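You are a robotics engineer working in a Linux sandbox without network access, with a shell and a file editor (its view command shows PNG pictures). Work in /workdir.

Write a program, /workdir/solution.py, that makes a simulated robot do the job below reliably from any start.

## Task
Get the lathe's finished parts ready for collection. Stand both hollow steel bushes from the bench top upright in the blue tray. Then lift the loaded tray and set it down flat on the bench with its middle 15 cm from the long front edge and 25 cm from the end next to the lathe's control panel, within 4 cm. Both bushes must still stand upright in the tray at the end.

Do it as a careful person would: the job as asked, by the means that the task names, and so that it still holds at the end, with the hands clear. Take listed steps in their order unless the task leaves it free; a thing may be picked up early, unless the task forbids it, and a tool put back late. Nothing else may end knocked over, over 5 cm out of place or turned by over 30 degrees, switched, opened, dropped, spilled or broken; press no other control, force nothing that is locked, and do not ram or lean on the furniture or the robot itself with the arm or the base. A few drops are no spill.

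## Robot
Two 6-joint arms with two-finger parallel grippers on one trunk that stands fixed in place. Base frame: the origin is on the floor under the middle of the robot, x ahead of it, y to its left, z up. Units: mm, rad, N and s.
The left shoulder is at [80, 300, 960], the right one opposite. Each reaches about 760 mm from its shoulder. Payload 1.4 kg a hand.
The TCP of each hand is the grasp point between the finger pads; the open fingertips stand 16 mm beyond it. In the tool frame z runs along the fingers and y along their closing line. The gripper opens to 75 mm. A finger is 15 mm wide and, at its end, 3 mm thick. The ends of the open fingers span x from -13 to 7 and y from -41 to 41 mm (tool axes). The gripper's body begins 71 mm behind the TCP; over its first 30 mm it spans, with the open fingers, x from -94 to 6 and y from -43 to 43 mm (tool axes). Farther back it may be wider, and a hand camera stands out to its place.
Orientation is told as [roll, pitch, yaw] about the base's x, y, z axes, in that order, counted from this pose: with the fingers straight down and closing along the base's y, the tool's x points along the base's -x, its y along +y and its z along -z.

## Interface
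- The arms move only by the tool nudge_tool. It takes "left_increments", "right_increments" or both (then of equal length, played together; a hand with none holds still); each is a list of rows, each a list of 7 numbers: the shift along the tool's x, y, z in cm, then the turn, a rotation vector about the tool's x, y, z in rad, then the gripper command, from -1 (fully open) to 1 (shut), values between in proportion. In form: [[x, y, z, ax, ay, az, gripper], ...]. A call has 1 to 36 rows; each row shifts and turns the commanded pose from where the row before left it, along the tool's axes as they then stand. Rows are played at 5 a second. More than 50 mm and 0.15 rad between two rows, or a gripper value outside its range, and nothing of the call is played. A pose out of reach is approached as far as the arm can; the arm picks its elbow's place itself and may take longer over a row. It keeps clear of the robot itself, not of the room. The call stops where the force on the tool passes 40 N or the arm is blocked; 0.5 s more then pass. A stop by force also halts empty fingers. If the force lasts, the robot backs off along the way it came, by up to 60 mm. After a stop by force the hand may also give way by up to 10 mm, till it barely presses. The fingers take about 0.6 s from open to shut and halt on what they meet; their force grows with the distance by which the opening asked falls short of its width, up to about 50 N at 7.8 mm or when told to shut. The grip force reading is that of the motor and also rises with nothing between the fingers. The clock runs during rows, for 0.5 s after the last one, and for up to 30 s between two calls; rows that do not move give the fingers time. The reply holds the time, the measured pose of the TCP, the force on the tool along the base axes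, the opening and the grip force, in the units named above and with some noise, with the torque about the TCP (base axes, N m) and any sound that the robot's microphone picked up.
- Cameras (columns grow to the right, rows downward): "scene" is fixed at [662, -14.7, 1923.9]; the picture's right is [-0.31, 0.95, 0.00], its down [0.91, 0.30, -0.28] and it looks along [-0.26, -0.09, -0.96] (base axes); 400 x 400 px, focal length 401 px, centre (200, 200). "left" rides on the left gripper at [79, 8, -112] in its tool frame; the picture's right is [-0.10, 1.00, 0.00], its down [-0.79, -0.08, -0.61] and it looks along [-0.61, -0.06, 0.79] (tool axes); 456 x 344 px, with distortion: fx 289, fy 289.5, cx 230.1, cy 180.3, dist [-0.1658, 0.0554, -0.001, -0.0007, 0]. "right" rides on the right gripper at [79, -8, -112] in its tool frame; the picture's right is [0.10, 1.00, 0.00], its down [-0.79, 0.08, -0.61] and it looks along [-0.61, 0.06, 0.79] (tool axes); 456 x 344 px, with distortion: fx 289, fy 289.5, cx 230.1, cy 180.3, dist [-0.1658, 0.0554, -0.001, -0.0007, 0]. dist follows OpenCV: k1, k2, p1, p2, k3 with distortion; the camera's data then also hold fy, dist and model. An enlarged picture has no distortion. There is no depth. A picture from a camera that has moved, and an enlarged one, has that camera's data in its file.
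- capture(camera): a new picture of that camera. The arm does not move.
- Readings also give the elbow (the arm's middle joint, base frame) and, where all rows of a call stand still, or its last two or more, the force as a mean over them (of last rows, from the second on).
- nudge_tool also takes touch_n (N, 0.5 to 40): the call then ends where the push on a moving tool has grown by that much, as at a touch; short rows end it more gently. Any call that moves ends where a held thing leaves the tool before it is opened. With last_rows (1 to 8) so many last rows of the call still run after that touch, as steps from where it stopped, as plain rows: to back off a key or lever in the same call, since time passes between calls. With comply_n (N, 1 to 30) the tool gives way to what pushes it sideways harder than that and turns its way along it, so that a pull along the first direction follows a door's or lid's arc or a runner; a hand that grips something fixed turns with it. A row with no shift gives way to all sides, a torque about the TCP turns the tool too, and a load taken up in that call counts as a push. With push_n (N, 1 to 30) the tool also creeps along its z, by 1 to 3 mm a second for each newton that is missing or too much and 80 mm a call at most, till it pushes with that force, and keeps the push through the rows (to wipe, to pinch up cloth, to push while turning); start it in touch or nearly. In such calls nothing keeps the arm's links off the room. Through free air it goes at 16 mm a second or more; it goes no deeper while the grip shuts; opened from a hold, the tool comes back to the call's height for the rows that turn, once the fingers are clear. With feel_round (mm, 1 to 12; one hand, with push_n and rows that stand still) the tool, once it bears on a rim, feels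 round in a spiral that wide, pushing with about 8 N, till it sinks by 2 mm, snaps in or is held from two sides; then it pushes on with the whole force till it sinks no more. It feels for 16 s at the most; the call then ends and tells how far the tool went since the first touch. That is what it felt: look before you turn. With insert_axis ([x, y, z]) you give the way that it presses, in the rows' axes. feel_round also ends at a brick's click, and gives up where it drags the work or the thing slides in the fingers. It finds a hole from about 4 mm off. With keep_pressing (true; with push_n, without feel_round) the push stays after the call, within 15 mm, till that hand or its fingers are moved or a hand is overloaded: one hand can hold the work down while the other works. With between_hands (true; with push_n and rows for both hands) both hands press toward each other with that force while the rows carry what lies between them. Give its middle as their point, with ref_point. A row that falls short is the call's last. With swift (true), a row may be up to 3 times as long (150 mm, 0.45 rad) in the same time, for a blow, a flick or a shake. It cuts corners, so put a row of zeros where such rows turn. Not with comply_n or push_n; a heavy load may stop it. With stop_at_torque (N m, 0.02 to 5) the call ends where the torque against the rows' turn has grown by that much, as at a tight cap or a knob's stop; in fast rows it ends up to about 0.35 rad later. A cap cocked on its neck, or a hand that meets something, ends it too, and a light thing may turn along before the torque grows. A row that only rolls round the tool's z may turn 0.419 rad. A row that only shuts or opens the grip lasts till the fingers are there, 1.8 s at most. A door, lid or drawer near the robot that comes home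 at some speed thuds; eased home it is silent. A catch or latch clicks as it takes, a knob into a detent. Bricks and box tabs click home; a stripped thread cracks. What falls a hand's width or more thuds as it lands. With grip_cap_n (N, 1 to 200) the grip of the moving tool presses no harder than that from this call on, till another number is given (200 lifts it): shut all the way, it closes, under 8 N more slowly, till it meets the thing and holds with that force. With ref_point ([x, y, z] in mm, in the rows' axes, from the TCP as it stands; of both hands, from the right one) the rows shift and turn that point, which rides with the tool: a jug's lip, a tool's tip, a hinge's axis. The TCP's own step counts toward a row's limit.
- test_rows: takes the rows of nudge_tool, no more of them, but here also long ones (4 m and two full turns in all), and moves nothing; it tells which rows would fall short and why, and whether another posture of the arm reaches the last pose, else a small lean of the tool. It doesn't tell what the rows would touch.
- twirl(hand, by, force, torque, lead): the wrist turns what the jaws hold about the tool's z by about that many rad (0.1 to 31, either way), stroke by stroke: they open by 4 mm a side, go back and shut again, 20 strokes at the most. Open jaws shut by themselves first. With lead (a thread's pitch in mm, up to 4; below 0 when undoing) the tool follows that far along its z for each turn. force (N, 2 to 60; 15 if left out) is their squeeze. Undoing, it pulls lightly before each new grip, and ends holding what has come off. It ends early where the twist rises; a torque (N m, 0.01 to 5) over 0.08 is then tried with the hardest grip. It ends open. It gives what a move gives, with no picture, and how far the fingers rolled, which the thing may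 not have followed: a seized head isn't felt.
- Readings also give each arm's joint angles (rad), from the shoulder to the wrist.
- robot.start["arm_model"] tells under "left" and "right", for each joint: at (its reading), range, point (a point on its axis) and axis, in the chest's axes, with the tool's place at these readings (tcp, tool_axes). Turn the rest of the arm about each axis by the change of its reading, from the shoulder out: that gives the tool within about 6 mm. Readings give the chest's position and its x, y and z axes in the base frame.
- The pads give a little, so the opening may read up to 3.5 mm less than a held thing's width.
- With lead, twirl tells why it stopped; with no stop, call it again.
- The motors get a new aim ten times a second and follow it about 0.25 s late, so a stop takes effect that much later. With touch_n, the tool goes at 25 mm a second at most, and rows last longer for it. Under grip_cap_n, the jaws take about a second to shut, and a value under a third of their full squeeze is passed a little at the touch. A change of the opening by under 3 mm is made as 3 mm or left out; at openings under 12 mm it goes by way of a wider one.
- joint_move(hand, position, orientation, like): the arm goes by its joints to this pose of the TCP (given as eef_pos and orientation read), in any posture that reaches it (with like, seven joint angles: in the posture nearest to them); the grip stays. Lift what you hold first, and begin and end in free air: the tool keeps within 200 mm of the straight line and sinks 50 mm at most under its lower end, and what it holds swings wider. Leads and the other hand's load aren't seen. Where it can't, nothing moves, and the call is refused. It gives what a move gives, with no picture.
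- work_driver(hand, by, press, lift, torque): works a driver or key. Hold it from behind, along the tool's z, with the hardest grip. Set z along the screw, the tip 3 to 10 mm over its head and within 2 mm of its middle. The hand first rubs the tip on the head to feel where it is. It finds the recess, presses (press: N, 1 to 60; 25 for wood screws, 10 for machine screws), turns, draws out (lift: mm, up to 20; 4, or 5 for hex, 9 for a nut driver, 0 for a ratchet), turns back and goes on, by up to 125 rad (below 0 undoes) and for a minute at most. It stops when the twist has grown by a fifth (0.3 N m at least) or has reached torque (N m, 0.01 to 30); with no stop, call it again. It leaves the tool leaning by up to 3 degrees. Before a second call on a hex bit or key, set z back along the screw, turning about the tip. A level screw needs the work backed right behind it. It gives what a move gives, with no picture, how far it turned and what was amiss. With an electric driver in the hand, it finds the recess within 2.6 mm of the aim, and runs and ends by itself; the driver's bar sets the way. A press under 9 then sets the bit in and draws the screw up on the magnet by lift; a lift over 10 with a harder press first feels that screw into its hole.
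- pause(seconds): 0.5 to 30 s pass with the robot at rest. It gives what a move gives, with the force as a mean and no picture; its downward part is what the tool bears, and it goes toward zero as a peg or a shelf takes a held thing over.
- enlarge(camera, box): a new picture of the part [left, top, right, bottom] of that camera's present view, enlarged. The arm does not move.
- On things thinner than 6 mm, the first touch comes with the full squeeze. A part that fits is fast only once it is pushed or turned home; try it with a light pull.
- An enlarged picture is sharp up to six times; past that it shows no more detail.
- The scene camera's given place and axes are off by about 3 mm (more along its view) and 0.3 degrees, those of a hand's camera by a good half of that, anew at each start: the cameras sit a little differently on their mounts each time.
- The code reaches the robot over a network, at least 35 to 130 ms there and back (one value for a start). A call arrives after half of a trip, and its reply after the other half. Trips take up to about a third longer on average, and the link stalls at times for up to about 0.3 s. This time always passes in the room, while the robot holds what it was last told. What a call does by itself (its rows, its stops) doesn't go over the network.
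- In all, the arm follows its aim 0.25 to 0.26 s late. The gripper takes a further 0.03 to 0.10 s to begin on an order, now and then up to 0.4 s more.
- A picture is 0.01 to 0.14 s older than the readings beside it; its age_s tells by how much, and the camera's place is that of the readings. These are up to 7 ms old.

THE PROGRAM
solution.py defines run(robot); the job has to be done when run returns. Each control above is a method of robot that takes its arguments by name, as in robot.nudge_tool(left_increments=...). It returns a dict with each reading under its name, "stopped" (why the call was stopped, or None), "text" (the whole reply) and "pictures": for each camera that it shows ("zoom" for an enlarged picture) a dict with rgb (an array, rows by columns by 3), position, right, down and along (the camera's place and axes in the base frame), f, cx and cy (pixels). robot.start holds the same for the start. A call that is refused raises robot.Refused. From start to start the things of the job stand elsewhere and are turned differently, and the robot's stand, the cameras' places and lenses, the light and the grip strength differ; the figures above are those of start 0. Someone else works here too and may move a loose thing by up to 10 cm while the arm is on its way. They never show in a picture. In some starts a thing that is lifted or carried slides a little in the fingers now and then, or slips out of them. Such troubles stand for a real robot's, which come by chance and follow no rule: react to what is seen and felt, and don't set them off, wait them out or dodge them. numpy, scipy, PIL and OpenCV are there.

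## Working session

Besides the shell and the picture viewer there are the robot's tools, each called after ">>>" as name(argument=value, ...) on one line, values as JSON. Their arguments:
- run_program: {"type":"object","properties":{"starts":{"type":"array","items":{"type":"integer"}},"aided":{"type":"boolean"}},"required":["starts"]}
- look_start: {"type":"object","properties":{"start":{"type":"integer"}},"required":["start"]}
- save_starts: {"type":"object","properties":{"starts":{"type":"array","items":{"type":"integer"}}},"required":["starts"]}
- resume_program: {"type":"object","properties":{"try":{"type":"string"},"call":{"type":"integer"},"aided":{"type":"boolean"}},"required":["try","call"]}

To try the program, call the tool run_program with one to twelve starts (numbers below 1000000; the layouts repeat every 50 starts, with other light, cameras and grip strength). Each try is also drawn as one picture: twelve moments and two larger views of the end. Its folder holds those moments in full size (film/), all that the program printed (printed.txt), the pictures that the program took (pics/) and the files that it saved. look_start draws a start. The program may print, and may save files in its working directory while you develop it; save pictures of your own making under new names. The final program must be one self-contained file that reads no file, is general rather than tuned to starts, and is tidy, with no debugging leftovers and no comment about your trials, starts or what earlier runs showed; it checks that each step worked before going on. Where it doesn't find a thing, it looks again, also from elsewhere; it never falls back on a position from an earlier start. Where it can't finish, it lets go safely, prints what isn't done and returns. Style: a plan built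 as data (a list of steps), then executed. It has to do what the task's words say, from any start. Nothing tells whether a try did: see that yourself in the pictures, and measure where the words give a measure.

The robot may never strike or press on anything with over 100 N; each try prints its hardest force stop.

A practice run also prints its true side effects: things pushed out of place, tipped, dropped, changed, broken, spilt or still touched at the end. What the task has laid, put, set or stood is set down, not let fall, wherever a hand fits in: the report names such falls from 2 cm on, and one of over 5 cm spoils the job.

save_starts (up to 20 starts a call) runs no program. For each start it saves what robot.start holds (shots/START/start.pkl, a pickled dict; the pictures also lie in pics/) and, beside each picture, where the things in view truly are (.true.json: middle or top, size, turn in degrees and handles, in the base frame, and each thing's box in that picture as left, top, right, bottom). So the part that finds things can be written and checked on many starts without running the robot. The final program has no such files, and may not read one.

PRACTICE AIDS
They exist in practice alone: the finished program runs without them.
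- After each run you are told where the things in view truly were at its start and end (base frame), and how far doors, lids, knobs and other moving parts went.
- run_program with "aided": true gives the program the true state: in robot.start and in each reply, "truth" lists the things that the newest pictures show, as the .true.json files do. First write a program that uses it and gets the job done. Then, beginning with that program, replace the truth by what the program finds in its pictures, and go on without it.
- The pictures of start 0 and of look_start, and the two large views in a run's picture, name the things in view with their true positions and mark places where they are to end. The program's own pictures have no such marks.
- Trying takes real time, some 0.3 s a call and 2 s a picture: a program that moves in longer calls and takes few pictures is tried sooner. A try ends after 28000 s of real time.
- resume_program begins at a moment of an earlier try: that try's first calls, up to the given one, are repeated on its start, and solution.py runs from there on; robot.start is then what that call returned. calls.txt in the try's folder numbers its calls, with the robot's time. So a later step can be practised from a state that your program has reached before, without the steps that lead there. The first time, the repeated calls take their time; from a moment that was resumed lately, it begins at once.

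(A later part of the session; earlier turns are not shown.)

>>> run_program(starts=[400,401,402,403,405,406,407,408,409,410,411,412])

```text
start 400: the program ran to its end; ended at 137 s after 110 calls; force stops 0; side effects: none; picture: runs/031_start400/film.png
truly, at the start (base frame, mm): turned bush middle [530.0, -372.0, 900.0], turned -49.0 degrees; finished parts tray top [404.0, -123.0, 882.0], turned -98.0 degrees; coolant-wet bush middle [621.0, 84.0, 900.0], turned 34.0 degrees; finished parts tray middle [404.0, -123.0, 894.0], turned -98.0 degrees; inspection bench top [690.0, -410.0, 880.0], turned -90.0 degrees; parts scale tare button middle [644.0, -545.0, 899.0], slid to -0.0 (shut 0.0, open 2.0); hex key set middle [601.0, -260.0, 894.0], turned -75.0 degrees; parts scale middle [730.0, -490.0, 889.0], turned -90.0 degrees
truly, at the end (base frame, mm): turned bush middle [459.0, 68.0, 904.0], turned -48.0 degrees; finished parts tray top [482.0, 136.0, 882.0], turned -88.0 degrees; coolant-wet bush middle [447.0, 204.0, 904.0], turned 67.0 degrees; finished parts tray middle [482.0, 136.0, 894.0], turned -88.0 degrees; inspection bench top [690.0, -410.0, 880.0], turned -90.0 degrees
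truly, parts that move: parts scale tare button slides from 0 (shut) to 2 (open) mm: -0 at the start, -0 to -0 on the way, -0 at the end; comparator plunger slides from 0 (shut) to 7 (open) mm: -0 at the start, -0 to -0 on the way, -0 at the end
Done.

start 401: the program ran to its end; ended at 132 s after 110 calls; force stops 0; side effects: none; picture: runs/031_start401/film.png
truly, at the start (base frame, mm): turned bush middle [467.0, -342.0, 900.0], turned -106.0 degrees; finished parts tray top [404.0, -60.0, 882.0], turned -90.0 degrees; coolant-wet bush middle [567.0, 83.0, 900.0], turned 58.0 degrees; finished parts tray middle [404.0, -60.0, 894.0], turned -90.0 degrees; inspection bench top [690.0, -360.0, 880.0], turned -90.0 degrees; hex key set middle [574.0, -210.0, 894.0], turned -75.0 degrees; marker pen middle [574.0, -80.0, 889.0], turned -20.0 degrees; parts scale middle [730.0, -440.0, 889.0], turned -90.0 degrees
truly, at the end (base frame, mm): turned bush middle [452.0, 139.0, 904.0], turned -110.0 degrees; finished parts tray top [481.0, 206.0, 882.0], turned -90.0 degrees; coolant-wet bush middle [448.0, 272.0, 904.0], turned 86.0 degrees; finished parts tray middle [481.0, 206.0, 894.0], turned -90.0 degrees; inspection bench top [690.0, -360.0, 880.0], turned -90.0 degrees; steel blank middle [432.0, -880.0, 914.0], turned -90.0 degrees
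truly, parts that move: parts scale tare button slides from 0 (shut) to 2 (open) mm: -0 at the start, -0 to -0 on the way, -0 at the end; comparator plunger slides from 0 (shut) to 7 (open) mm: -0 at the start, -0 to -0 on the way, -0 at the end
Done.

start 402: the program ran to its end; ended at 141 s after 109 calls; force stops 0; side effects: none; picture: runs/031_start402/film.png
truly, at the start (base frame, mm): turned bush middle [492.0, -312.0, 900.0], turned -7.0 degrees; finished parts tray top [421.0, -26.0, 882.0], turned -91.0 degrees; coolant-wet bush middle [608.0, 119.0, 900.0], turned -121.0 degrees; finished parts tray middle [421.0, -26.0, 894.0], turned -91.0 degrees; inspection bench top [690.0, -360.0, 880.0], turned -90.0 degrees; hex key set middle [660.0, -150.0, 894.0], turned -75.0 degrees; parts scale middle [730.0, -440.0, 889.0], turned -90.0 degrees
truly, at the end (base frame, mm): turned bush middle [440.0, 127.0, 904.0], turned -26.0 degrees; finished parts tray top [473.0, 193.0, 882.0], turned -91.0 degrees; coolant-wet bush middle [442.0, 256.0, 904.0], turned -90.0 degrees; finished parts tray middle [473.0, 193.0, 894.0], turned -91.0 degrees; inspection bench top [690.0, -360.0, 880.0], turned -90.0 degrees; steel blank middle [432.0, -880.0, 914.0], turned -90.0 degrees
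Trouble: the bush is no longer where it was
Done.

start 403: the program ran to its end; ended at 147 s after 116 calls; force stops 0; side effects: none; picture: runs/031_start403/film.png
truly, at the start (base frame, mm): turned bush middle [469.0, -129.0, 900.0], turned 158.0 degrees; finished parts tray top [443.0, 40.0, 882.0], turned -90.0 degrees; coolant-wet bush middle [687.0, 159.0, 900.0], turned -81.0 degrees; finished parts tray middle [443.0, 40.0, 894.0], turned -90.0 degrees; inspection bench top [690.0, -260.0, 880.0], turned -90.0 degrees; parts scale tare button middle [644.0, -395.0, 899.0], slid to -0.0 (shut 0.0, open 2.0); hex key set middle [613.0, -110.0, 894.0], turned -75.0 degrees; batch card middle [650.0, -520.0, 881.0], turned -86.0 degrees; marker pen middle [613.0, 20.0, 889.0], turned -20.0 degrees; parts scale middle [730.0, -340.0, 889.0], turned -90.0 degrees
truly, at the end (base frame, mm): turned bush middle [451.0, 234.0, 904.0], turned 66.0 degrees; finished parts tray top [477.0, 303.0, 882.0], turned -90.0 degrees; coolant-wet bush middle [446.0, 366.0, 904.0], turned -58.0 degrees; finished parts tray middle [477.0, 303.0, 894.0], turned -90.0 degrees; inspection bench top [690.0, -260.0, 880.0], turned -90.0 degrees; steel blank middle [432.0, -860.0, 914.0], turned -90.0 degrees
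truly, parts that move: parts scale tare button slides from 0 (shut) to 2 (open) mm: -0 at the start, -0 to -0 on the way, -0 at the end; comparator plunger slides from 0 (shut) to 7 (open) mm: -0 at the start, -0 to -0 on the way, -0 at the end; calliper sliding jaw slides from 0 (shut) to 150 (open) mm: -0 at the start, -0 to -0 on the way, -0 at the end
Done.

start 405: the program ran to its end; ended at 136 s after 111 calls; force stops 0; side effects: none; picture: runs/031_start405/film.png
truly, at the start (base frame, mm): turned bush middle [567.0, -219.0, 900.0], turned -144.0 degrees; finished parts tray top [418.0, -85.0, 882.0], turned 79.0 degrees; coolant-wet bush middle [659.0, 90.0, 900.0], turned 139.0 degrees; finished parts tray middle [418.0, -85.0, 894.0], turned 79.0 degrees; inspection bench top [640.0, -360.0, 880.0], turned -90.0 degrees; batch card middle [600.0, -620.0, 881.0], turned -86.0 degrees
truly, at the end (base frame, mm): turned bush middle [398.0, 130.0, 904.0], turned -158.0 degrees; finished parts tray top [427.0, 196.0, 882.0], turned 89.0 degrees; coolant-wet bush middle [390.0, 260.0, 904.0], turned 165.0 degrees; finished parts tray middle [427.0, 196.0, 894.0], turned 89.0 degrees; inspection bench top [640.0, -360.0, 880.0], turned -90.0 degrees; steel blank middle [382.0, -880.0, 914.0], turned -90.0 degrees
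truly, parts that move: comparator plunger slides from 0 (shut) to 7 (open) mm: -0 at the start, -0 to -0 on the way, -0 at the end; calliper sliding jaw slides from 0 (shut) to 150 (open) mm: -0 at the start, -0 to -0 on the way, -0 at the end; parts scale tare button slides from 0 (shut) to 2 (open) mm: -0 at the start, -0 to -0 on the way, -0 at the end
Done.

start 406: the program ran to its end; ended at 210 s after 168 calls; force stops 0; side effects: none; picture: runs/031_start406/film.png
truly, at the start (base frame, mm): turned bush middle [589.0, -259.0, 900.0], turned 106.0 degrees; finished parts tray top [436.0, -49.0, 882.0], turned -9.0 degrees; coolant-wet bush middle [616.0, 58.0, 900.0], turned 97.0 degrees; finished parts tray middle [436.0, -49.0, 894.0], turned -9.0 degrees; inspection bench top [690.0, -360.0, 880.0], turned -90.0 degrees; hex key set middle [660.0, -178.0, 894.0], turned -75.0 degrees; marker pen middle [660.0, -48.0, 889.0], turned -20.0 degrees; parts scale middle [730.0, -440.0, 889.0], turned -90.0 degrees
truly, at the end (base frame, mm): turned bush middle [549.0, 235.0, 904.0], turned -176.0 degrees; finished parts tray top [475.0, 198.0, 882.0], turned -3.0 degrees; coolant-wet bush middle [413.0, 226.0, 904.0], turned 30.0 degrees; finished parts tray middle [475.0, 198.0, 894.0], turned -3.0 degrees; inspection bench top [690.0, -360.0, 880.0], turned -90.0 degrees; steel blank middle [432.0, -880.0, 914.0], turned -90.0 degrees
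truly, parts that move: comparator plunger slides from 0 (shut) to 7 (open) mm: -0 at the start, -0 to -0 on the way, -0 at the end; calliper sliding jaw slides from 0 (shut) to 150 (open) mm: -0 at the start, -0 to -0 on the way, -0 at the end
Trouble: stopped in row 1 (left hand): the held thing left the tool; the commanded pose is now the measured one
Trouble: stopped in row 4 (left hand): the held thing left the tool; the commanded pose is now the measured one
Done.

start 407: the program ran to its end; ended at 143 s after 111 calls; force stops 0; side effects: none; picture: runs/031_start407/film.png
truly, at the start (base frame, mm): turned bush middle [500.0, -298.0, 900.0], turned 59.0 degrees; finished parts tray top [475.0, -60.0, 882.0], turned -90.0 degrees; coolant-wet bush middle [655.0, 206.0, 900.0], turned -60.0 degrees; finished parts tray middle [475.0, -60.0, 894.0], turned -90.0 degrees; inspection bench top [740.0, -360.0, 880.0], turned -90.0 degrees; hex key set middle [645.0, -210.0, 894.0], turned -75.0 degrees; marker pen middle [645.0, -80.0, 889.0], turned -20.0 degrees; parts scale tare button middle [694.0, -495.0, 899.0], slid to -0.0 (shut 0.0, open 2.0)
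truly, at the end (base frame, mm): turned bush middle [492.0, 135.0, 904.0], turned 52.0 degrees; finished parts tray top [529.0, 201.0, 882.0], turned -91.0 degrees; coolant-wet bush middle [498.0, 271.0, 904.0], turned -43.0 degrees; finished parts tray middle [529.0, 201.0, 894.0], turned -91.0 degrees; inspection bench top [740.0, -360.0, 880.0], turned -90.0 degrees
truly, parts that move: parts scale tare button slides from 0 (shut) to 2 (open) mm: -0 at the start, -0 to -0 on the way, -0 at the end
Done.

start 408: the program ran to its end; ended at 386 s after 258 calls; force stops 0; side effects: none; picture: runs/031_start408/film.png
truly, at the start (base frame, mm): turned bush middle [646.0, -167.0, 900.0], turned -21.0 degrees; finished parts tray top [554.0, 49.0, 882.0], turned -160.0 degrees; coolant-wet bush middle [823.0, 207.0, 900.0], turned -38.0 degrees; finished parts tray middle [554.0, 49.0, 894.0], turned -160.0 degrees; inspection bench top [740.0, -210.0, 880.0], turned -90.0 degrees; parts scale tare button middle [694.0, -345.0, 899.0], slid to -0.0 (shut 0.0, open 2.0); batch card middle [700.0, -470.0, 881.0], turned -86.0 degrees
truly, at the end (base frame, mm): turned bush middle [461.0, 372.0, 904.0], turned 25.0 degrees; finished parts tray top [529.0, 338.0, 882.0], turned -179.0 degrees; coolant-wet bush middle [606.0, 371.0, 904.0], turned -129.0 degrees; finished parts tray middle [529.0, 338.0, 894.0], turned -179.0 degrees; inspection bench top [740.0, -210.0, 880.0], turned -90.0 degrees; blank tray middle [520.0, -810.0, 894.0], turned -90.0 degrees
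truly, parts that move: parts scale tare button slides from 0 (shut) to 2 (open) mm: -0 at the start, -0 to -0 on the way, -0 at the end; comparator plunger slides from 0 (shut) to 7 (open) mm: -0 at the start, -0 to -0 on the way, -0 at the end; calliper sliding jaw slides from 0 (shut) to 150 (open) mm: -0 at the start, -0 to -0 on the way, -0 at the end
Trouble: stopped in row 5 (left hand): the held thing left the tool; the commanded pose is now the measured one
Done.

start 409: the program ran to its end; ended at 125 s after 102 calls; force stops 0; side effects: none; picture: runs/031_start409/film.png
truly, at the start (base frame, mm): turned bush middle [506.0, -187.0, 900.0], turned 34.0 degrees; finished parts tray top [432.0, 6.0, 882.0], turned -90.0 degrees; coolant-wet bush middle [629.0, 198.0, 900.0], turned -22.0 degrees; finished parts tray middle [432.0, 6.0, 894.0], turned -90.0 degrees; inspection bench top [690.0, -310.0, 880.0], turned -90.0 degrees; parts scale tare button middle [644.0, -445.0, 899.0], slid to -0.0 (shut 0.0, open 2.0); hex key set middle [660.0, -109.0, 894.0], turned -75.0 degrees; parts scale middle [730.0, -390.0, 889.0], turned -90.0 degrees
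truly, at the end (base frame, mm): turned bush middle [440.0, 183.0, 904.0], turned 19.0 degrees; finished parts tray top [476.0, 250.0, 882.0], turned -90.0 degrees; coolant-wet bush middle [447.0, 318.0, 904.0], turned 6.0 degrees; finished parts tray middle [476.0, 250.0, 894.0], turned -90.0 degrees; inspection bench top [690.0, -310.0, 880.0], turned -90.0 degrees
truly, parts that move: parts scale tare button slides from 0 (shut) to 2 (open) mm: -0 at the start, -0 to -0 on the way, -0 at the end; comparator plunger slides from 0 (shut) to 7 (open) mm: -0 at the start, -0 to -0 on the way, -0 at the end
Done.

start 410: the program ran to its end; ended at 144 s after 119 calls; force stops 0; side effects: none; picture: runs/031_start410/film.png
truly, at the start (base frame, mm): turned bush middle [463.0, -253.0, 900.0], turned 135.0 degrees; finished parts tray top [536.0, -52.0, 882.0], turned 92.0 degrees; coolant-wet bush middle [708.0, 207.0, 900.0], turned -22.0 degrees; finished parts tray middle [536.0, -52.0, 894.0], turned 92.0 degrees; inspection bench top [690.0, -360.0, 880.0], turned -90.0 degrees; hex key set middle [731.0, -210.0, 894.0], turned -75.0 degrees; parts scale middle [730.0, -440.0, 889.0], turned -90.0 degrees
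truly, at the end (base frame, mm): turned bush middle [444.0, 136.0, 904.0], turned 128.0 degrees; finished parts tray top [475.0, 202.0, 882.0], turned 91.0 degrees; coolant-wet bush middle [440.0, 265.0, 904.0], turned 4.0 degrees; finished parts tray middle [475.0, 202.0, 894.0], turned 91.0 degrees; inspection bench top [690.0, -360.0, 880.0], turned -90.0 degrees; steel blank middle [432.0, -880.0, 914.0], turned -90.0 degrees
truly, parts that move: comparator plunger slides from 0 (shut) to 7 (open) mm: -0 at the start, -0 to -0 on the way, -0 at the end
Trouble: the bush is no longer where it was
Done.

start 411: the program ran to its end; ended at 128 s after 104 calls; force stops 0; side effects: none; picture: runs/031_start411/film.png
truly, at the start (base frame, mm): turned bush middle [446.0, -363.0, 900.0], turned -30.0 degrees; finished parts tray top [370.0, -74.0, 882.0], turned 100.0 degrees; coolant-wet bush middle [535.0, 127.0, 900.0], turned -142.0 degrees; finished parts tray middle [370.0, -74.0, 894.0], turned 100.0 degrees; inspection bench top [640.0, -360.0, 880.0], turned -90.0 degrees; parts scale tare button middle [594.0, -495.0, 899.0], slid to -0.0 (shut 0.0, open 2.0); batch card middle [600.0, -620.0, 881.0], turned -86.0 degrees; hex key set middle [559.0, -210.0, 894.0], turned -75.0 degrees
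truly, at the end (base frame, mm): turned bush middle [397.0, 104.0, 904.0], turned -34.0 degrees; finished parts tray top [428.0, 174.0, 882.0], turned 90.0 degrees; coolant-wet bush middle [397.0, 236.0, 904.0], turned -153.0 degrees; finished parts tray middle [428.0, 174.0, 894.0], turned 90.0 degrees; inspection bench top [640.0, -360.0, 880.0], turned -90.0 degrees; steel blank middle [382.0, -880.0, 914.0], turned -90.0 degrees; steel blank middle [458.0, -880.0, 914.0], turned -90.0 degrees
truly, parts that move: parts scale tare button slides from 0 (shut) to 2 (open) mm: -0 at the start, -0 to -0 on the way, -0 at the end; comparator plunger slides from 0 (shut) to 7 (open) mm: -0 at the start, -0 to -0 on the way, -0 at the end
Done.

start 412: the program ran to its end; ended at 133 s after 108 calls; force stops 0; side effects: none; picture: runs/031_start412/film.png
truly, at the start (base frame, mm): turned bush middle [584.0, -239.0, 900.0], turned -91.0 degrees; finished parts tray top [438.0, 3.0, 882.0], turned 159.0 degrees; coolant-wet bush middle [657.0, 165.0, 900.0], turned -85.0 degrees; finished parts tray middle [438.0, 3.0, 894.0], turned 159.0 degrees; inspection bench top [640.0, -310.0, 880.0], turned -90.0 degrees
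truly, at the end (base frame, mm): turned bush middle [504.0, 294.0, 904.0], turned -23.0 degrees; finished parts tray top [432.0, 255.0, 882.0], turned 180.0 degrees; coolant-wet bush middle [364.0, 291.0, 904.0], turned -150.0 degrees; finished parts tray middle [432.0, 255.0, 894.0], turned 180.0 degrees; inspection bench top [640.0, -310.0, 880.0], turned -90.0 degrees; steel blank middle [382.0, -830.0, 914.0], turned -90.0 degrees; steel blank middle [458.0, -830.0, 914.0], turned -90.0 degrees; steel blank middle [382.0, -910.0, 914.0], turned -90.0 degrees; batch card middle [600.0, -570.0, 881.0], turned -86.0 degrees
truly, parts that move: comparator plunger slides from 0 (shut) to 7 (open) mm: -0 at the start, -0 to -0 on the way, -0 at the end; parts scale tare button slides from 0 (shut) to 2 (open) mm: -0 at the start, -0 to -0 on the way, -0 at the end
Done.
```

```bash
cd /workdir && ls && cat build.sh && wc -l src/*.py && ./build.sh && cat src/f_job.py
```

```text
__pycache__
build.sh
cal.py
dev.py
ed.py
exp
firsts.py
h.sh
kinfit.py
ly.py
mont.py
moves.py
o.sh
pics
pulls.py
pv.py
px.sh
runs
shots
solution.py
src
src_old1
start0
t1.py
t10.py
t11.py
t12.py
t13.py
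t14.py
t15.py
t2.py
t3.py
t4.py
t5.py
t6.py
t7.py
t8.py
t9.py
tab.py
v.png
#!/bin/bash
# ./build.sh [extra files]: development build;  ./build.sh final: the clean program
cd /workdir
if [ "$1" = final ]; then cat src/*.py | grep -v '#DBG' > solution.py; else cat src/*.py exp/dbg.py "$@" > solution.py; fi
python3 -m py_compile solution.py && python3 -m pyflakes solution.py 2>/dev/null; true
  132 src/a_core.py
  156 src/b_bush.py
  173 src/c_scene.py
  227 src/d_arm.py
  346 src/e_plan.py
  378 src/f_job.py
 1412 total


# ---------------------------------------------------------------- the job

FROM_FRONT, FROM_END, PLACED_WITHIN = 150.0, 250.0, 22.0
STANDING_MATCH, FALLEN_MATCH, HAND_MATCH = 0.42, 0.36, 0.3
BUSH_SAG, TRAY_SAG = 12.0, 20.0  # mm by which an arm sinks under the load
GRIP_GIVE, WRIST_GIVE = 0.07, 0.085  # rad by which the loaded tray tips in the pinch and bends the wrist
ROUNDS, TROUBLES = 50, 16


class Job:
    def __init__(self, robot):
        self.bench, self.scene, self.arms = Bench(), SceneCamera(robot), [Arm(robot, hand) for hand in SIDE]
        self.first_view, self.likeness, self.attempt, self.set_down = None, None, None, False

    # -- looking

    def park(self):
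        for arm in self.arms:
            arm.park()

    def viewpoints(self):
        """Cameras to look with: the fixed one, and after it each hand's from several places over the bench."""
        yield self.scene
        yield self.scene
        for arm in self.arms:
            for azimuth in np.radians([15, -15, -45]) * SIDE[arm.hand]:
                with suppress(Trouble):
                    arm.sweep(arm_root(arm.hand) + 450 * heading(azimuth) + 90 * UP, tool_frame(azimuth, 0.55))
                yield arm
            arm.park()

    def survey(self):
        """With the arms out of the way, find the tray, both bushes and what else lies about."""
        bench = self.bench
        self.park()
        bench.bushes, tray_seen = [], False
        for camera in self.viewpoints():
            view = camera.look()
            if camera is self.scene:
                overview, self.first_view = view, self.first_view or view
            tray_seen = tray_seen or self.find_tray(view)
            if tray_seen:
                self.find_standing(camera, view)
            if tray_seen and len(bench.bushes) < 2 and camera is self.scene:
                self.find_fallen(view)
            if len(bench.bushes) == 2:
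                break
        self.park()
        if not tray_seen:
            raise Trouble("the tray is not seen")
        self.likeness = bench_likeness(overview, bench.tray + 200 * heading(0))
        if bench.front is None:
            self.find_front()
        bench.map_clutter(overview, self.likeness)

    def find_tray(self, view):
        """Look for the tray all over a wide picture; whether it was found."""
        middle, yaw, match = spot_tray(view)
        middle, axes, share = fit_tray(view, middle, turn(yaw * UP), (20, 0.01, 0.1, 1e-4))
        note("  tray", middle, "%.1f match %.2f share %.2f" % (np.degrees(yaw), match, share), TR("tray"))  #DBG
        if match < 0.45 or share < 0.35:
            return False
        self.bench.place_tray(middle, np.arctan2(axes[1, 0], axes[0, 0]))
        return True

    def new_places(self, places):
        return [p for p in places if all(np.linalg.norm((p - bush.middle)[:2]) > 25 for bush in self.bench.bushes)][:5]

    def find_standing(self, camera, view):
        """Look closer at what seems to be a standing bush in a wide picture."""
        bench, fixed = self.bench, camera is self.scene
        for place in self.new_places(spot_standing(view)):
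            if len(bench.bushes) < 2:
                guess = Bush.standing(bench.ground(place))
                bush, match = fit_bush(camera.look(guess.middle, 70), [guess], bench.in_sight, 9, *((0, 0) if fixed else (12, 0.08)))
                note("  bush", bush.middle, "%.2f" % match, TR("bush", bush.middle))  #DBG
                if match > STANDING_MATCH:
                    bench.bushes.append(Bush.standing(bench.ground(bush.middle)))

    def find_fallen(self, view):
        """Look closer at what is new in a picture of the fixed camera, for a bush that has fallen over."""
        bench, fits = self.bench, []
        for place in self.new_places(spot_new(view, self.first_view)):
            guesses = [Bush.lying(bench.ground(place), yaw) for yaw in np.radians(np.arange(0, 360, 10))]
            fits.append(fit_bush(self.scene.look(guesses[0].middle, 70), guesses, bench.in_sight, 15, 0, 0.12))
            note("  lying %.0f" % np.degrees(fits[-1][0].yaw), fits[-1][0].middle, "%.2f" % fits[-1][1], TR("bush", place))  #DBG
        for bush, match in sorted(fits, key=lambda fit: -fit[1]):
            if match > FALLEN_MATCH and len(bench.bushes) < 2 and self.new_places([bush.middle]):
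                bench.bushes.append(Bush.lying(bench.ground(bush.middle), bush.yaw))

    def find_front(self):
        """Find the bench's long front edge, which runs between the robot and the tray."""
        tray = self.bench.tray
        best = (0.0, None, 0.0)
        for angle in np.radians(np.arange(120, 241, 1.0)):
            def allowed(points):
                return ((points - tray) @ heading(angle) > 10) & ((points - tray) @ heading(angle) < 420) & (points[..., 0] > 180)
            best = max(best, bench_edge(self.likeness, [angle], allowed), key=lambda edge: edge[2])
        angle, point, length = best
        note("  front", np.degrees(angle), point, length)  #DBG
        if length < 150:
            raise Trouble("the bench's front edge is not seen")
        angle, point, _ = bench_edge(self.likeness, angle + np.radians(np.arange(-1, 1.1, 0.2)),
                                     lambda points: np.abs((points - point) @ heading(angle)) < 25)
        self.bench.front, self.bench.back = point, -heading(angle)

    def find_goal(self):
        """Find the bench's end by the lathe's control panel, on the robot's left, and measure off the tray's place."""
        bench, arm = self.bench, self.arms[0]
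        left = np.cross(UP, bench.back)
        outward = np.arctan2(left[1], left[0])

        def allowed(points):
            return ((points - bench.tray) @ left > 100) & (np.abs((points - bench.front) @ bench.back - 250) < 250)

        _, point, length = bench_edge(self.likeness, [outward], allowed)
        note("  end", point, length)  #DBG
        if length < 100:
            point = bench.front + 100 * bench.back
            point += left * ((arm_root("left") - point) @ left + 150)
            for _ in range(4):
                arm.look_along(point, outward - np.pi / 2)
                view = arm.look()
                likeness = bench_likeness(view, point - 120 * left)
                angle, seen, length = bench_edge(likeness, outward + np.radians(np.arange(-8, 8.1, 0.5)), allowed)
                offset = (seen - view["position"]) @ heading(angle)
                note("  end by hand", np.degrees(angle - outward), seen, length, offset)  #DBG
                point = point + left * ((view["position"] - point) @ left + (offset if length > 50 else 100))
                if length > 50 and abs(offset) < 35:
                    break
            else:
                raise Trouble("the bench's end is not seen")
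        corner = bench.front + left * ((point - bench.front) @ left)
        bench.goal = np.append((corner + FROM_FRONT * bench.back - FROM_END * left)[:2], BENCH_Z)
        note("  goal", bench.goal)  #DBG

    def sight_bush(self, arm, bush, span):
        """Check by an arm's camera that a bush is within span of its known place, and correct the arm by it."""
        seen, match = fit_bush(arm.look(bush.middle, span + 38), [bush], self.bench.in_sight, span, span, 0.08)
        twist = np.cross(bush.axis, seen.axis)
        note("  sight bush", seen.middle - bush.middle, np.degrees(twist), "%.2f" % match, TR("bush", bush.middle))  #DBG
        if match < np.interp(span, (10, 30), (0.7, 1)) * HAND_MATCH or np.linalg.norm(seen.middle - bush.middle) > 1.2 * span + 2:
            raise Trouble("the bush is no longer where it was")
        bush.middle = arm.learn(seen.middle, bush.middle, 0.4 * twist)

    def sight_tray(self, arm):
        """Correct the arm by its camera's view of the tray; whether the tray was where it had been seen."""
        bench = self.bench
        middle, axes, share = fit_tray(arm.look(), bench.tray, bench.tray_axes, (7, 6, 0.05, 0.04), arm.pose()[0])
        twist = Rotation.from_matrix(axes @ bench.tray_axes.T).as_rotvec()
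        near = bench.ground(arm.pose()[0])
        seen = middle + axes @ bench.in_tray_frame(near)
        note("  sight tray", seen - near, np.degrees(twist), "%.2f" % share, TR("tray"))  #DBG
        if share < 0.15 or np.linalg.norm(seen - near) > 25 or np.linalg.norm(twist) > 0.17:
            return False
        arm.learn(seen, near, twist)
        return True

    # -- bushes

    def load_bush(self):
        """Make the next move toward having both bushes at their spots in the tray."""
        bench = self.bench
        self.set_down = False
        carry = bench.plan_carry(self.arms)
        if not carry.loose:
            raise Trouble("a bush is not seen")
        for bush in carry.loose:
            if not bush.upright:
                return self.right_bush(bush)
        moves = {bush: bench.plan_loading(self.arms, bush, carry.spots) for bush in carry.loose}
        note("PLAN", [(m.hold.arm.hand, m.bush.middle, "cost %.1f lean %.0f" % (m.cost, np.degrees(np.arccos(-m.axes[2, 2])))) for m in moves.values() if m], "| carry %.1f" % carry.cost, carry.arm.hand, carry.point)  #DBG
        for bush, move in moves.items():
            pull = None if move and move.cost < 14 else cheapest(bench.plan_pull(arm, bush) for arm in self.arms)
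            if pull:
                return self.pull_nearer(bush, pull)
        move = cheapest(moves.values())
        if not move:
            raise Trouble("a bush is out of reach")
        arm, held = move.hold.arm, self.take(move.bush, move.hold)
        for _ in range(3):
            self.bring(move, held)
            before = bench.tray
            self.find_tray(self.scene.look())
            if np.linalg.norm(bench.tray - before) < 8 and self.sight_tray(arm):
                return self.leave(move, held)
            move = bench.best_spot(move.bush, move.hold, carry.spots)
            if not move:
                break
        raise Trouble("the tray is no longer where it was")

    def right_bush(self, bush):
        """Stand a fallen bush up again, or bring it to where that can be done."""
        move = self.bench.plan_righting(self.arms, bush)
        note("RIGHT", move and (move.cost, move.hold, move.goal.middle, move.goal.axis, move.axes[:, 2]))  #DBG
        if move:
            held = self.take(bush, move.hold)
            self.bring(move, held)
            return self.leave(move, held)
        pull = cheapest(self.bench.plan_pull(arm, bush) for arm in self.arms)
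        if not pull:
            raise Trouble("a fallen bush is out of reach")
        self.pull_nearer(bush, pull)

    def pull_nearer(self, bush, pull):
        """Slide a bush that is badly placed for a grip toward the robot, with the fingers pressing on its top."""
        arm = pull.arm
        self.attempt = arm.hand, bush.middle + pull.offset, pull.axes
        out = heading(bearing(arm.hand, bush.middle)[0])
        arm.opening = 0.0
        arm.sweep(bush.middle + pull.offset - 60 * out + 45 * UP, pull.axes)
        for span, back, up in ((34, 55, 32), (10, 42, 22)):
            self.sight_bush(arm, bush, span)
            arm.line(bush.middle + pull.offset - back * out + up * UP, step=10)
            arm.settle(4)
        self.sight_bush(arm, bush, 10)
        pull = self.bench.plan_pull(arm, bush, [pull.side])
        if not pull:
            raise Trouble("a bush is out of reach")
        note("PULL r %.0f cost %.1f beyond %.0f lean %.0f" % (bearing(arm.hand, bush.foot)[1], pull.cost, (pull.offset + 16 * pull.axes[:, 2]) @ out, np.degrees(np.arccos(-pull.axes[2, 2]))), pull.stroke, arm.joints(bush.middle + pull.offset, pull.axes))  #DBG
        arm.line(bush.middle + pull.offset + 14 * UP, pull.axes, step=8)
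        arm.settle(4)
        arm.line(bush.middle + pull.offset - PRESS * UP, step=5)
        SHOT(self, bush, arm)  #DBG
        arm.line(arm.aim[0] + pull.stroke, step=5)
        SHOT(self, bush, arm)  #DBG
        arm.line(arm.aim[0] + 60 * UP, step=8)
        self.attempt = None

    def take(self, bush, hold):
        """Close in on a bush by sight and grip it; returns the bush in the tool's frame."""
        arm, R = hold.arm, hold.axes
        self.attempt = arm.hand, bush.middle + hold.offset, R
        arm.opening = BUSH_OPENING if bush.upright else hold.width + 16
        arm.sweep(stand_off(bush.middle + hold.offset, R), R)
        for span, back, up in ((30, 60, 5), (10, 32, 0), (8, 0, 0)):
            self.sight_bush(arm, bush, span)
            arm.line(bush.middle + hold.offset - back * R[:, 2] + up * UP, R, step=15)
            arm.settle(3.5 if back < 50 else 12, tries=2)
        p, R = arm.pose()
        arm.grip(0)
        if not hold.width - 5 < arm.width < hold.width + 0.6:
            raise Trouble("the fingers do not hold the bush, or not that alone")
        arm.taken_at, self.attempt = (p, R), None
        arm.trim[0] += BUSH_SAG * UP
        return Bush((bush.middle - p) @ R * [1, 0, 1], bush.axis @ hold.axes)

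    def bring(self, move, held):
        """Lift the held bush and carry it to over its goal."""
        arm, end = move.hold.arm, (move.goal.middle - move.axes @ held.middle, move.axes)
        way = self.bench.without(move.bush).way(arm, arm.aim, end, held.rims(), LOW_LIFT)
        note("  way", np.array([p[2] for p, _ in way]) - arm.aim[0][2])  #DBG
        arm.travel(way, 15)
        PEEK(self, "bush", arm)  #DBG

    def leave(self, move, held):
        """Set the held bush down at its goal, let go and draw back."""
        arm, p = move.hold.arm, move.goal.middle - move.axes @ held.middle
        arm.line(*arm.aim)
        arm.settle(4, tries=2)
        arm.line(p + 9 * UP, step=8)
        arm.settle(5, tries=1)
        arm.trim[0] -= BUSH_SAG / 2 * UP
        arm.line(p - 3 * UP, step=4)
        PEEK(self, "bush", arm)  #DBG
        note("  wanted", move.goal.middle, "miss", arm.miss()[0])  #DBG
        arm.taken_at = None
        arm.grip(move.hold.width + 20)
        arm.line(p - 30 * move.axes[:, 2] + 35 * UP, step=12)

    # -- the tray

    def carry_tray(self):
        """Pinch a wall of the tray, lift it, carry it to its place and set it down."""
        bench = self.bench
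        plan = bench.plan_carry(self.arms)
        if plan.loose:
            return self.load_bush()
        arm = plan.arm
        p, R = bench.tray + bench.tray_axes @ plan.point, bench.tray_axes @ plan.axes
        note("CARRY", arm.hand, "%.1f" % plan.cost, plan.point, "lean %.0f" % np.degrees(np.arccos(-R[2, 2])), np.degrees(turn_between(bench.tray_axes, plan.end_axes)))  #DBG
        arm.opening, self.attempt = WALL_OPENING, (arm.hand, p, R)
        arm.sweep(p + 70 * UP, R)
        for height in (55, 34, 0):
            if not self.sight_tray(arm):
                raise Trouble("the tray is no longer where it was")
            arm.line(p + height * UP, R, step=10)
            arm.settle(3 if height < 50 else 12, tries=2)
        arm.grip(0)
        if not 0.6 < arm.width < 8:
            raise Trouble("the fingers missed the tray's wall")
        arm.taken_at, self.attempt = arm.pose(), None
        PEEK(self, "tray", arm)  #DBG
        pushed, raising = -arm.miss()[0] * [1, 1, 0] @ bench.tray_axes, np.cross(plan.inward, UP)
        level = turn(raising * GRIP_GIVE) @ plan.axes
        bend = bench.tray_axes @ raising * WRIST_GIVE
        arm.trim += [np.cross(bend, R @ TCP_OFFSET) + TRAY_SAG * UP, bend]
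        arm.line(p + 8 * UP, bench.tray_axes @ level, step=5)
        PEEK(self, "tray", arm)  #DBG
        load = (tray_points(bench.tray, bench.tray_axes) - p) @ R
        end = bench.goal + plan.end_axes @ plan.point, plan.end_axes @ plan.axes
        way = bench.but(tray=None, bushes=[]).way(arm, (p, R), end, load, TRAY_LIFT)
        way = [(point, axes @ plan.axes.T @ level) for point, axes in way]
        note("  way", np.array([q[2] for q, _ in way]) - p[2])  #DBG
        arm.travel(way[:1], 6, True)
        PEEK(self, "tray", arm)  #DBG
        arm.travel(way[1:], 10, True)
        PEEK(self, "tray", arm)  #DBG
        arm.line(end[0] + 10 * UP, step=5)
        arm.settle(5)
        PEEK(self, "tray", arm)  #DBG
        arm.trim[:] = 0
        arm.line(end[0] - plan.end_axes @ pushed - 6 * UP, end[1], step=4)
        PEEK(self, "tray", arm)  #DBG
        arm.taken_at, self.set_down = None, True
        arm.grip(WALL_OPENING)
        arm.line(end[0] + 70 * UP, step=12)

    def delivered(self):
        return self.set_down and np.linalg.norm(self.bench.tray - self.bench.goal) < PLACED_WITHIN

    def let_go(self):
        """After trouble, put what a hand still holds back where it was taken, and open the fingers.

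        An approach that has failed is kept in mind, so that the next one comes from elsewhere.
        """
        if self.attempt:
            self.bench.failed.append(self.attempt)
        self.attempt = None
        for arm in self.arms:
            if arm.taken_at and arm.width > 0.6:
                p, R = arm.taken_at
                start, end = [(np.append(point[:2], p[2] + HIGH_LIFT), axes) for point, axes in (arm.pose(), (p, R))]
                with suppress(Trouble):
                    arm.travel([start] + between(start, end, step_count(start, end, 50, 0.35)), 10)
                with suppress(Trouble):
                    arm.trim[:] = 0
                    arm.line(np.append(arm.aim[0][:2], p[2]), step=4)
            if not arm.parked:
                arm.taken_at = None
                with suppress(Trouble):
                    arm.grip(max(arm.opening, arm.width + 20, WALL_OPENING))


Step = namedtuple("Step", "name act done")


def run(robot):
    robot = Recorder(robot)  #DBG
    job = Job(robot)
    HARNESS(job)  #DBG
    bench = job.bench
    plan = [
        Step("find the tray's place on the bench", job.find_goal, lambda: bench.goal is not None),
        Step("stand the first bush in the tray", job.load_bush, lambda: len(bench.loaded()) >= 1),
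        Step("stand the second bush in the tray", job.load_bush, lambda: len(bench.loaded()) == 2),
        Step("lift the loaded tray to its place", job.carry_tray, job.delivered),
    ]
    left, troubles = plan, 0
    for rounds_left in range(ROUNDS, -1, -1):
        try:
            job.survey()
            left = [step for step in plan if not step.done()]
            if not left or not rounds_left:
                break
            note("STEP", left[0].name)  #DBG
            left[0].act()
        except (Trouble, robot.Refused) as trouble:
            print("Trouble:", trouble)
            note("TROUBLE", trouble)  #DBG
            job.let_go()
            troubles += 1
            if troubles > TROUBLES:
                break
    FINAL(job)  #DBG
    print("Not done: " + "; ".join(step.name for step in left) if left else "Done.")
```

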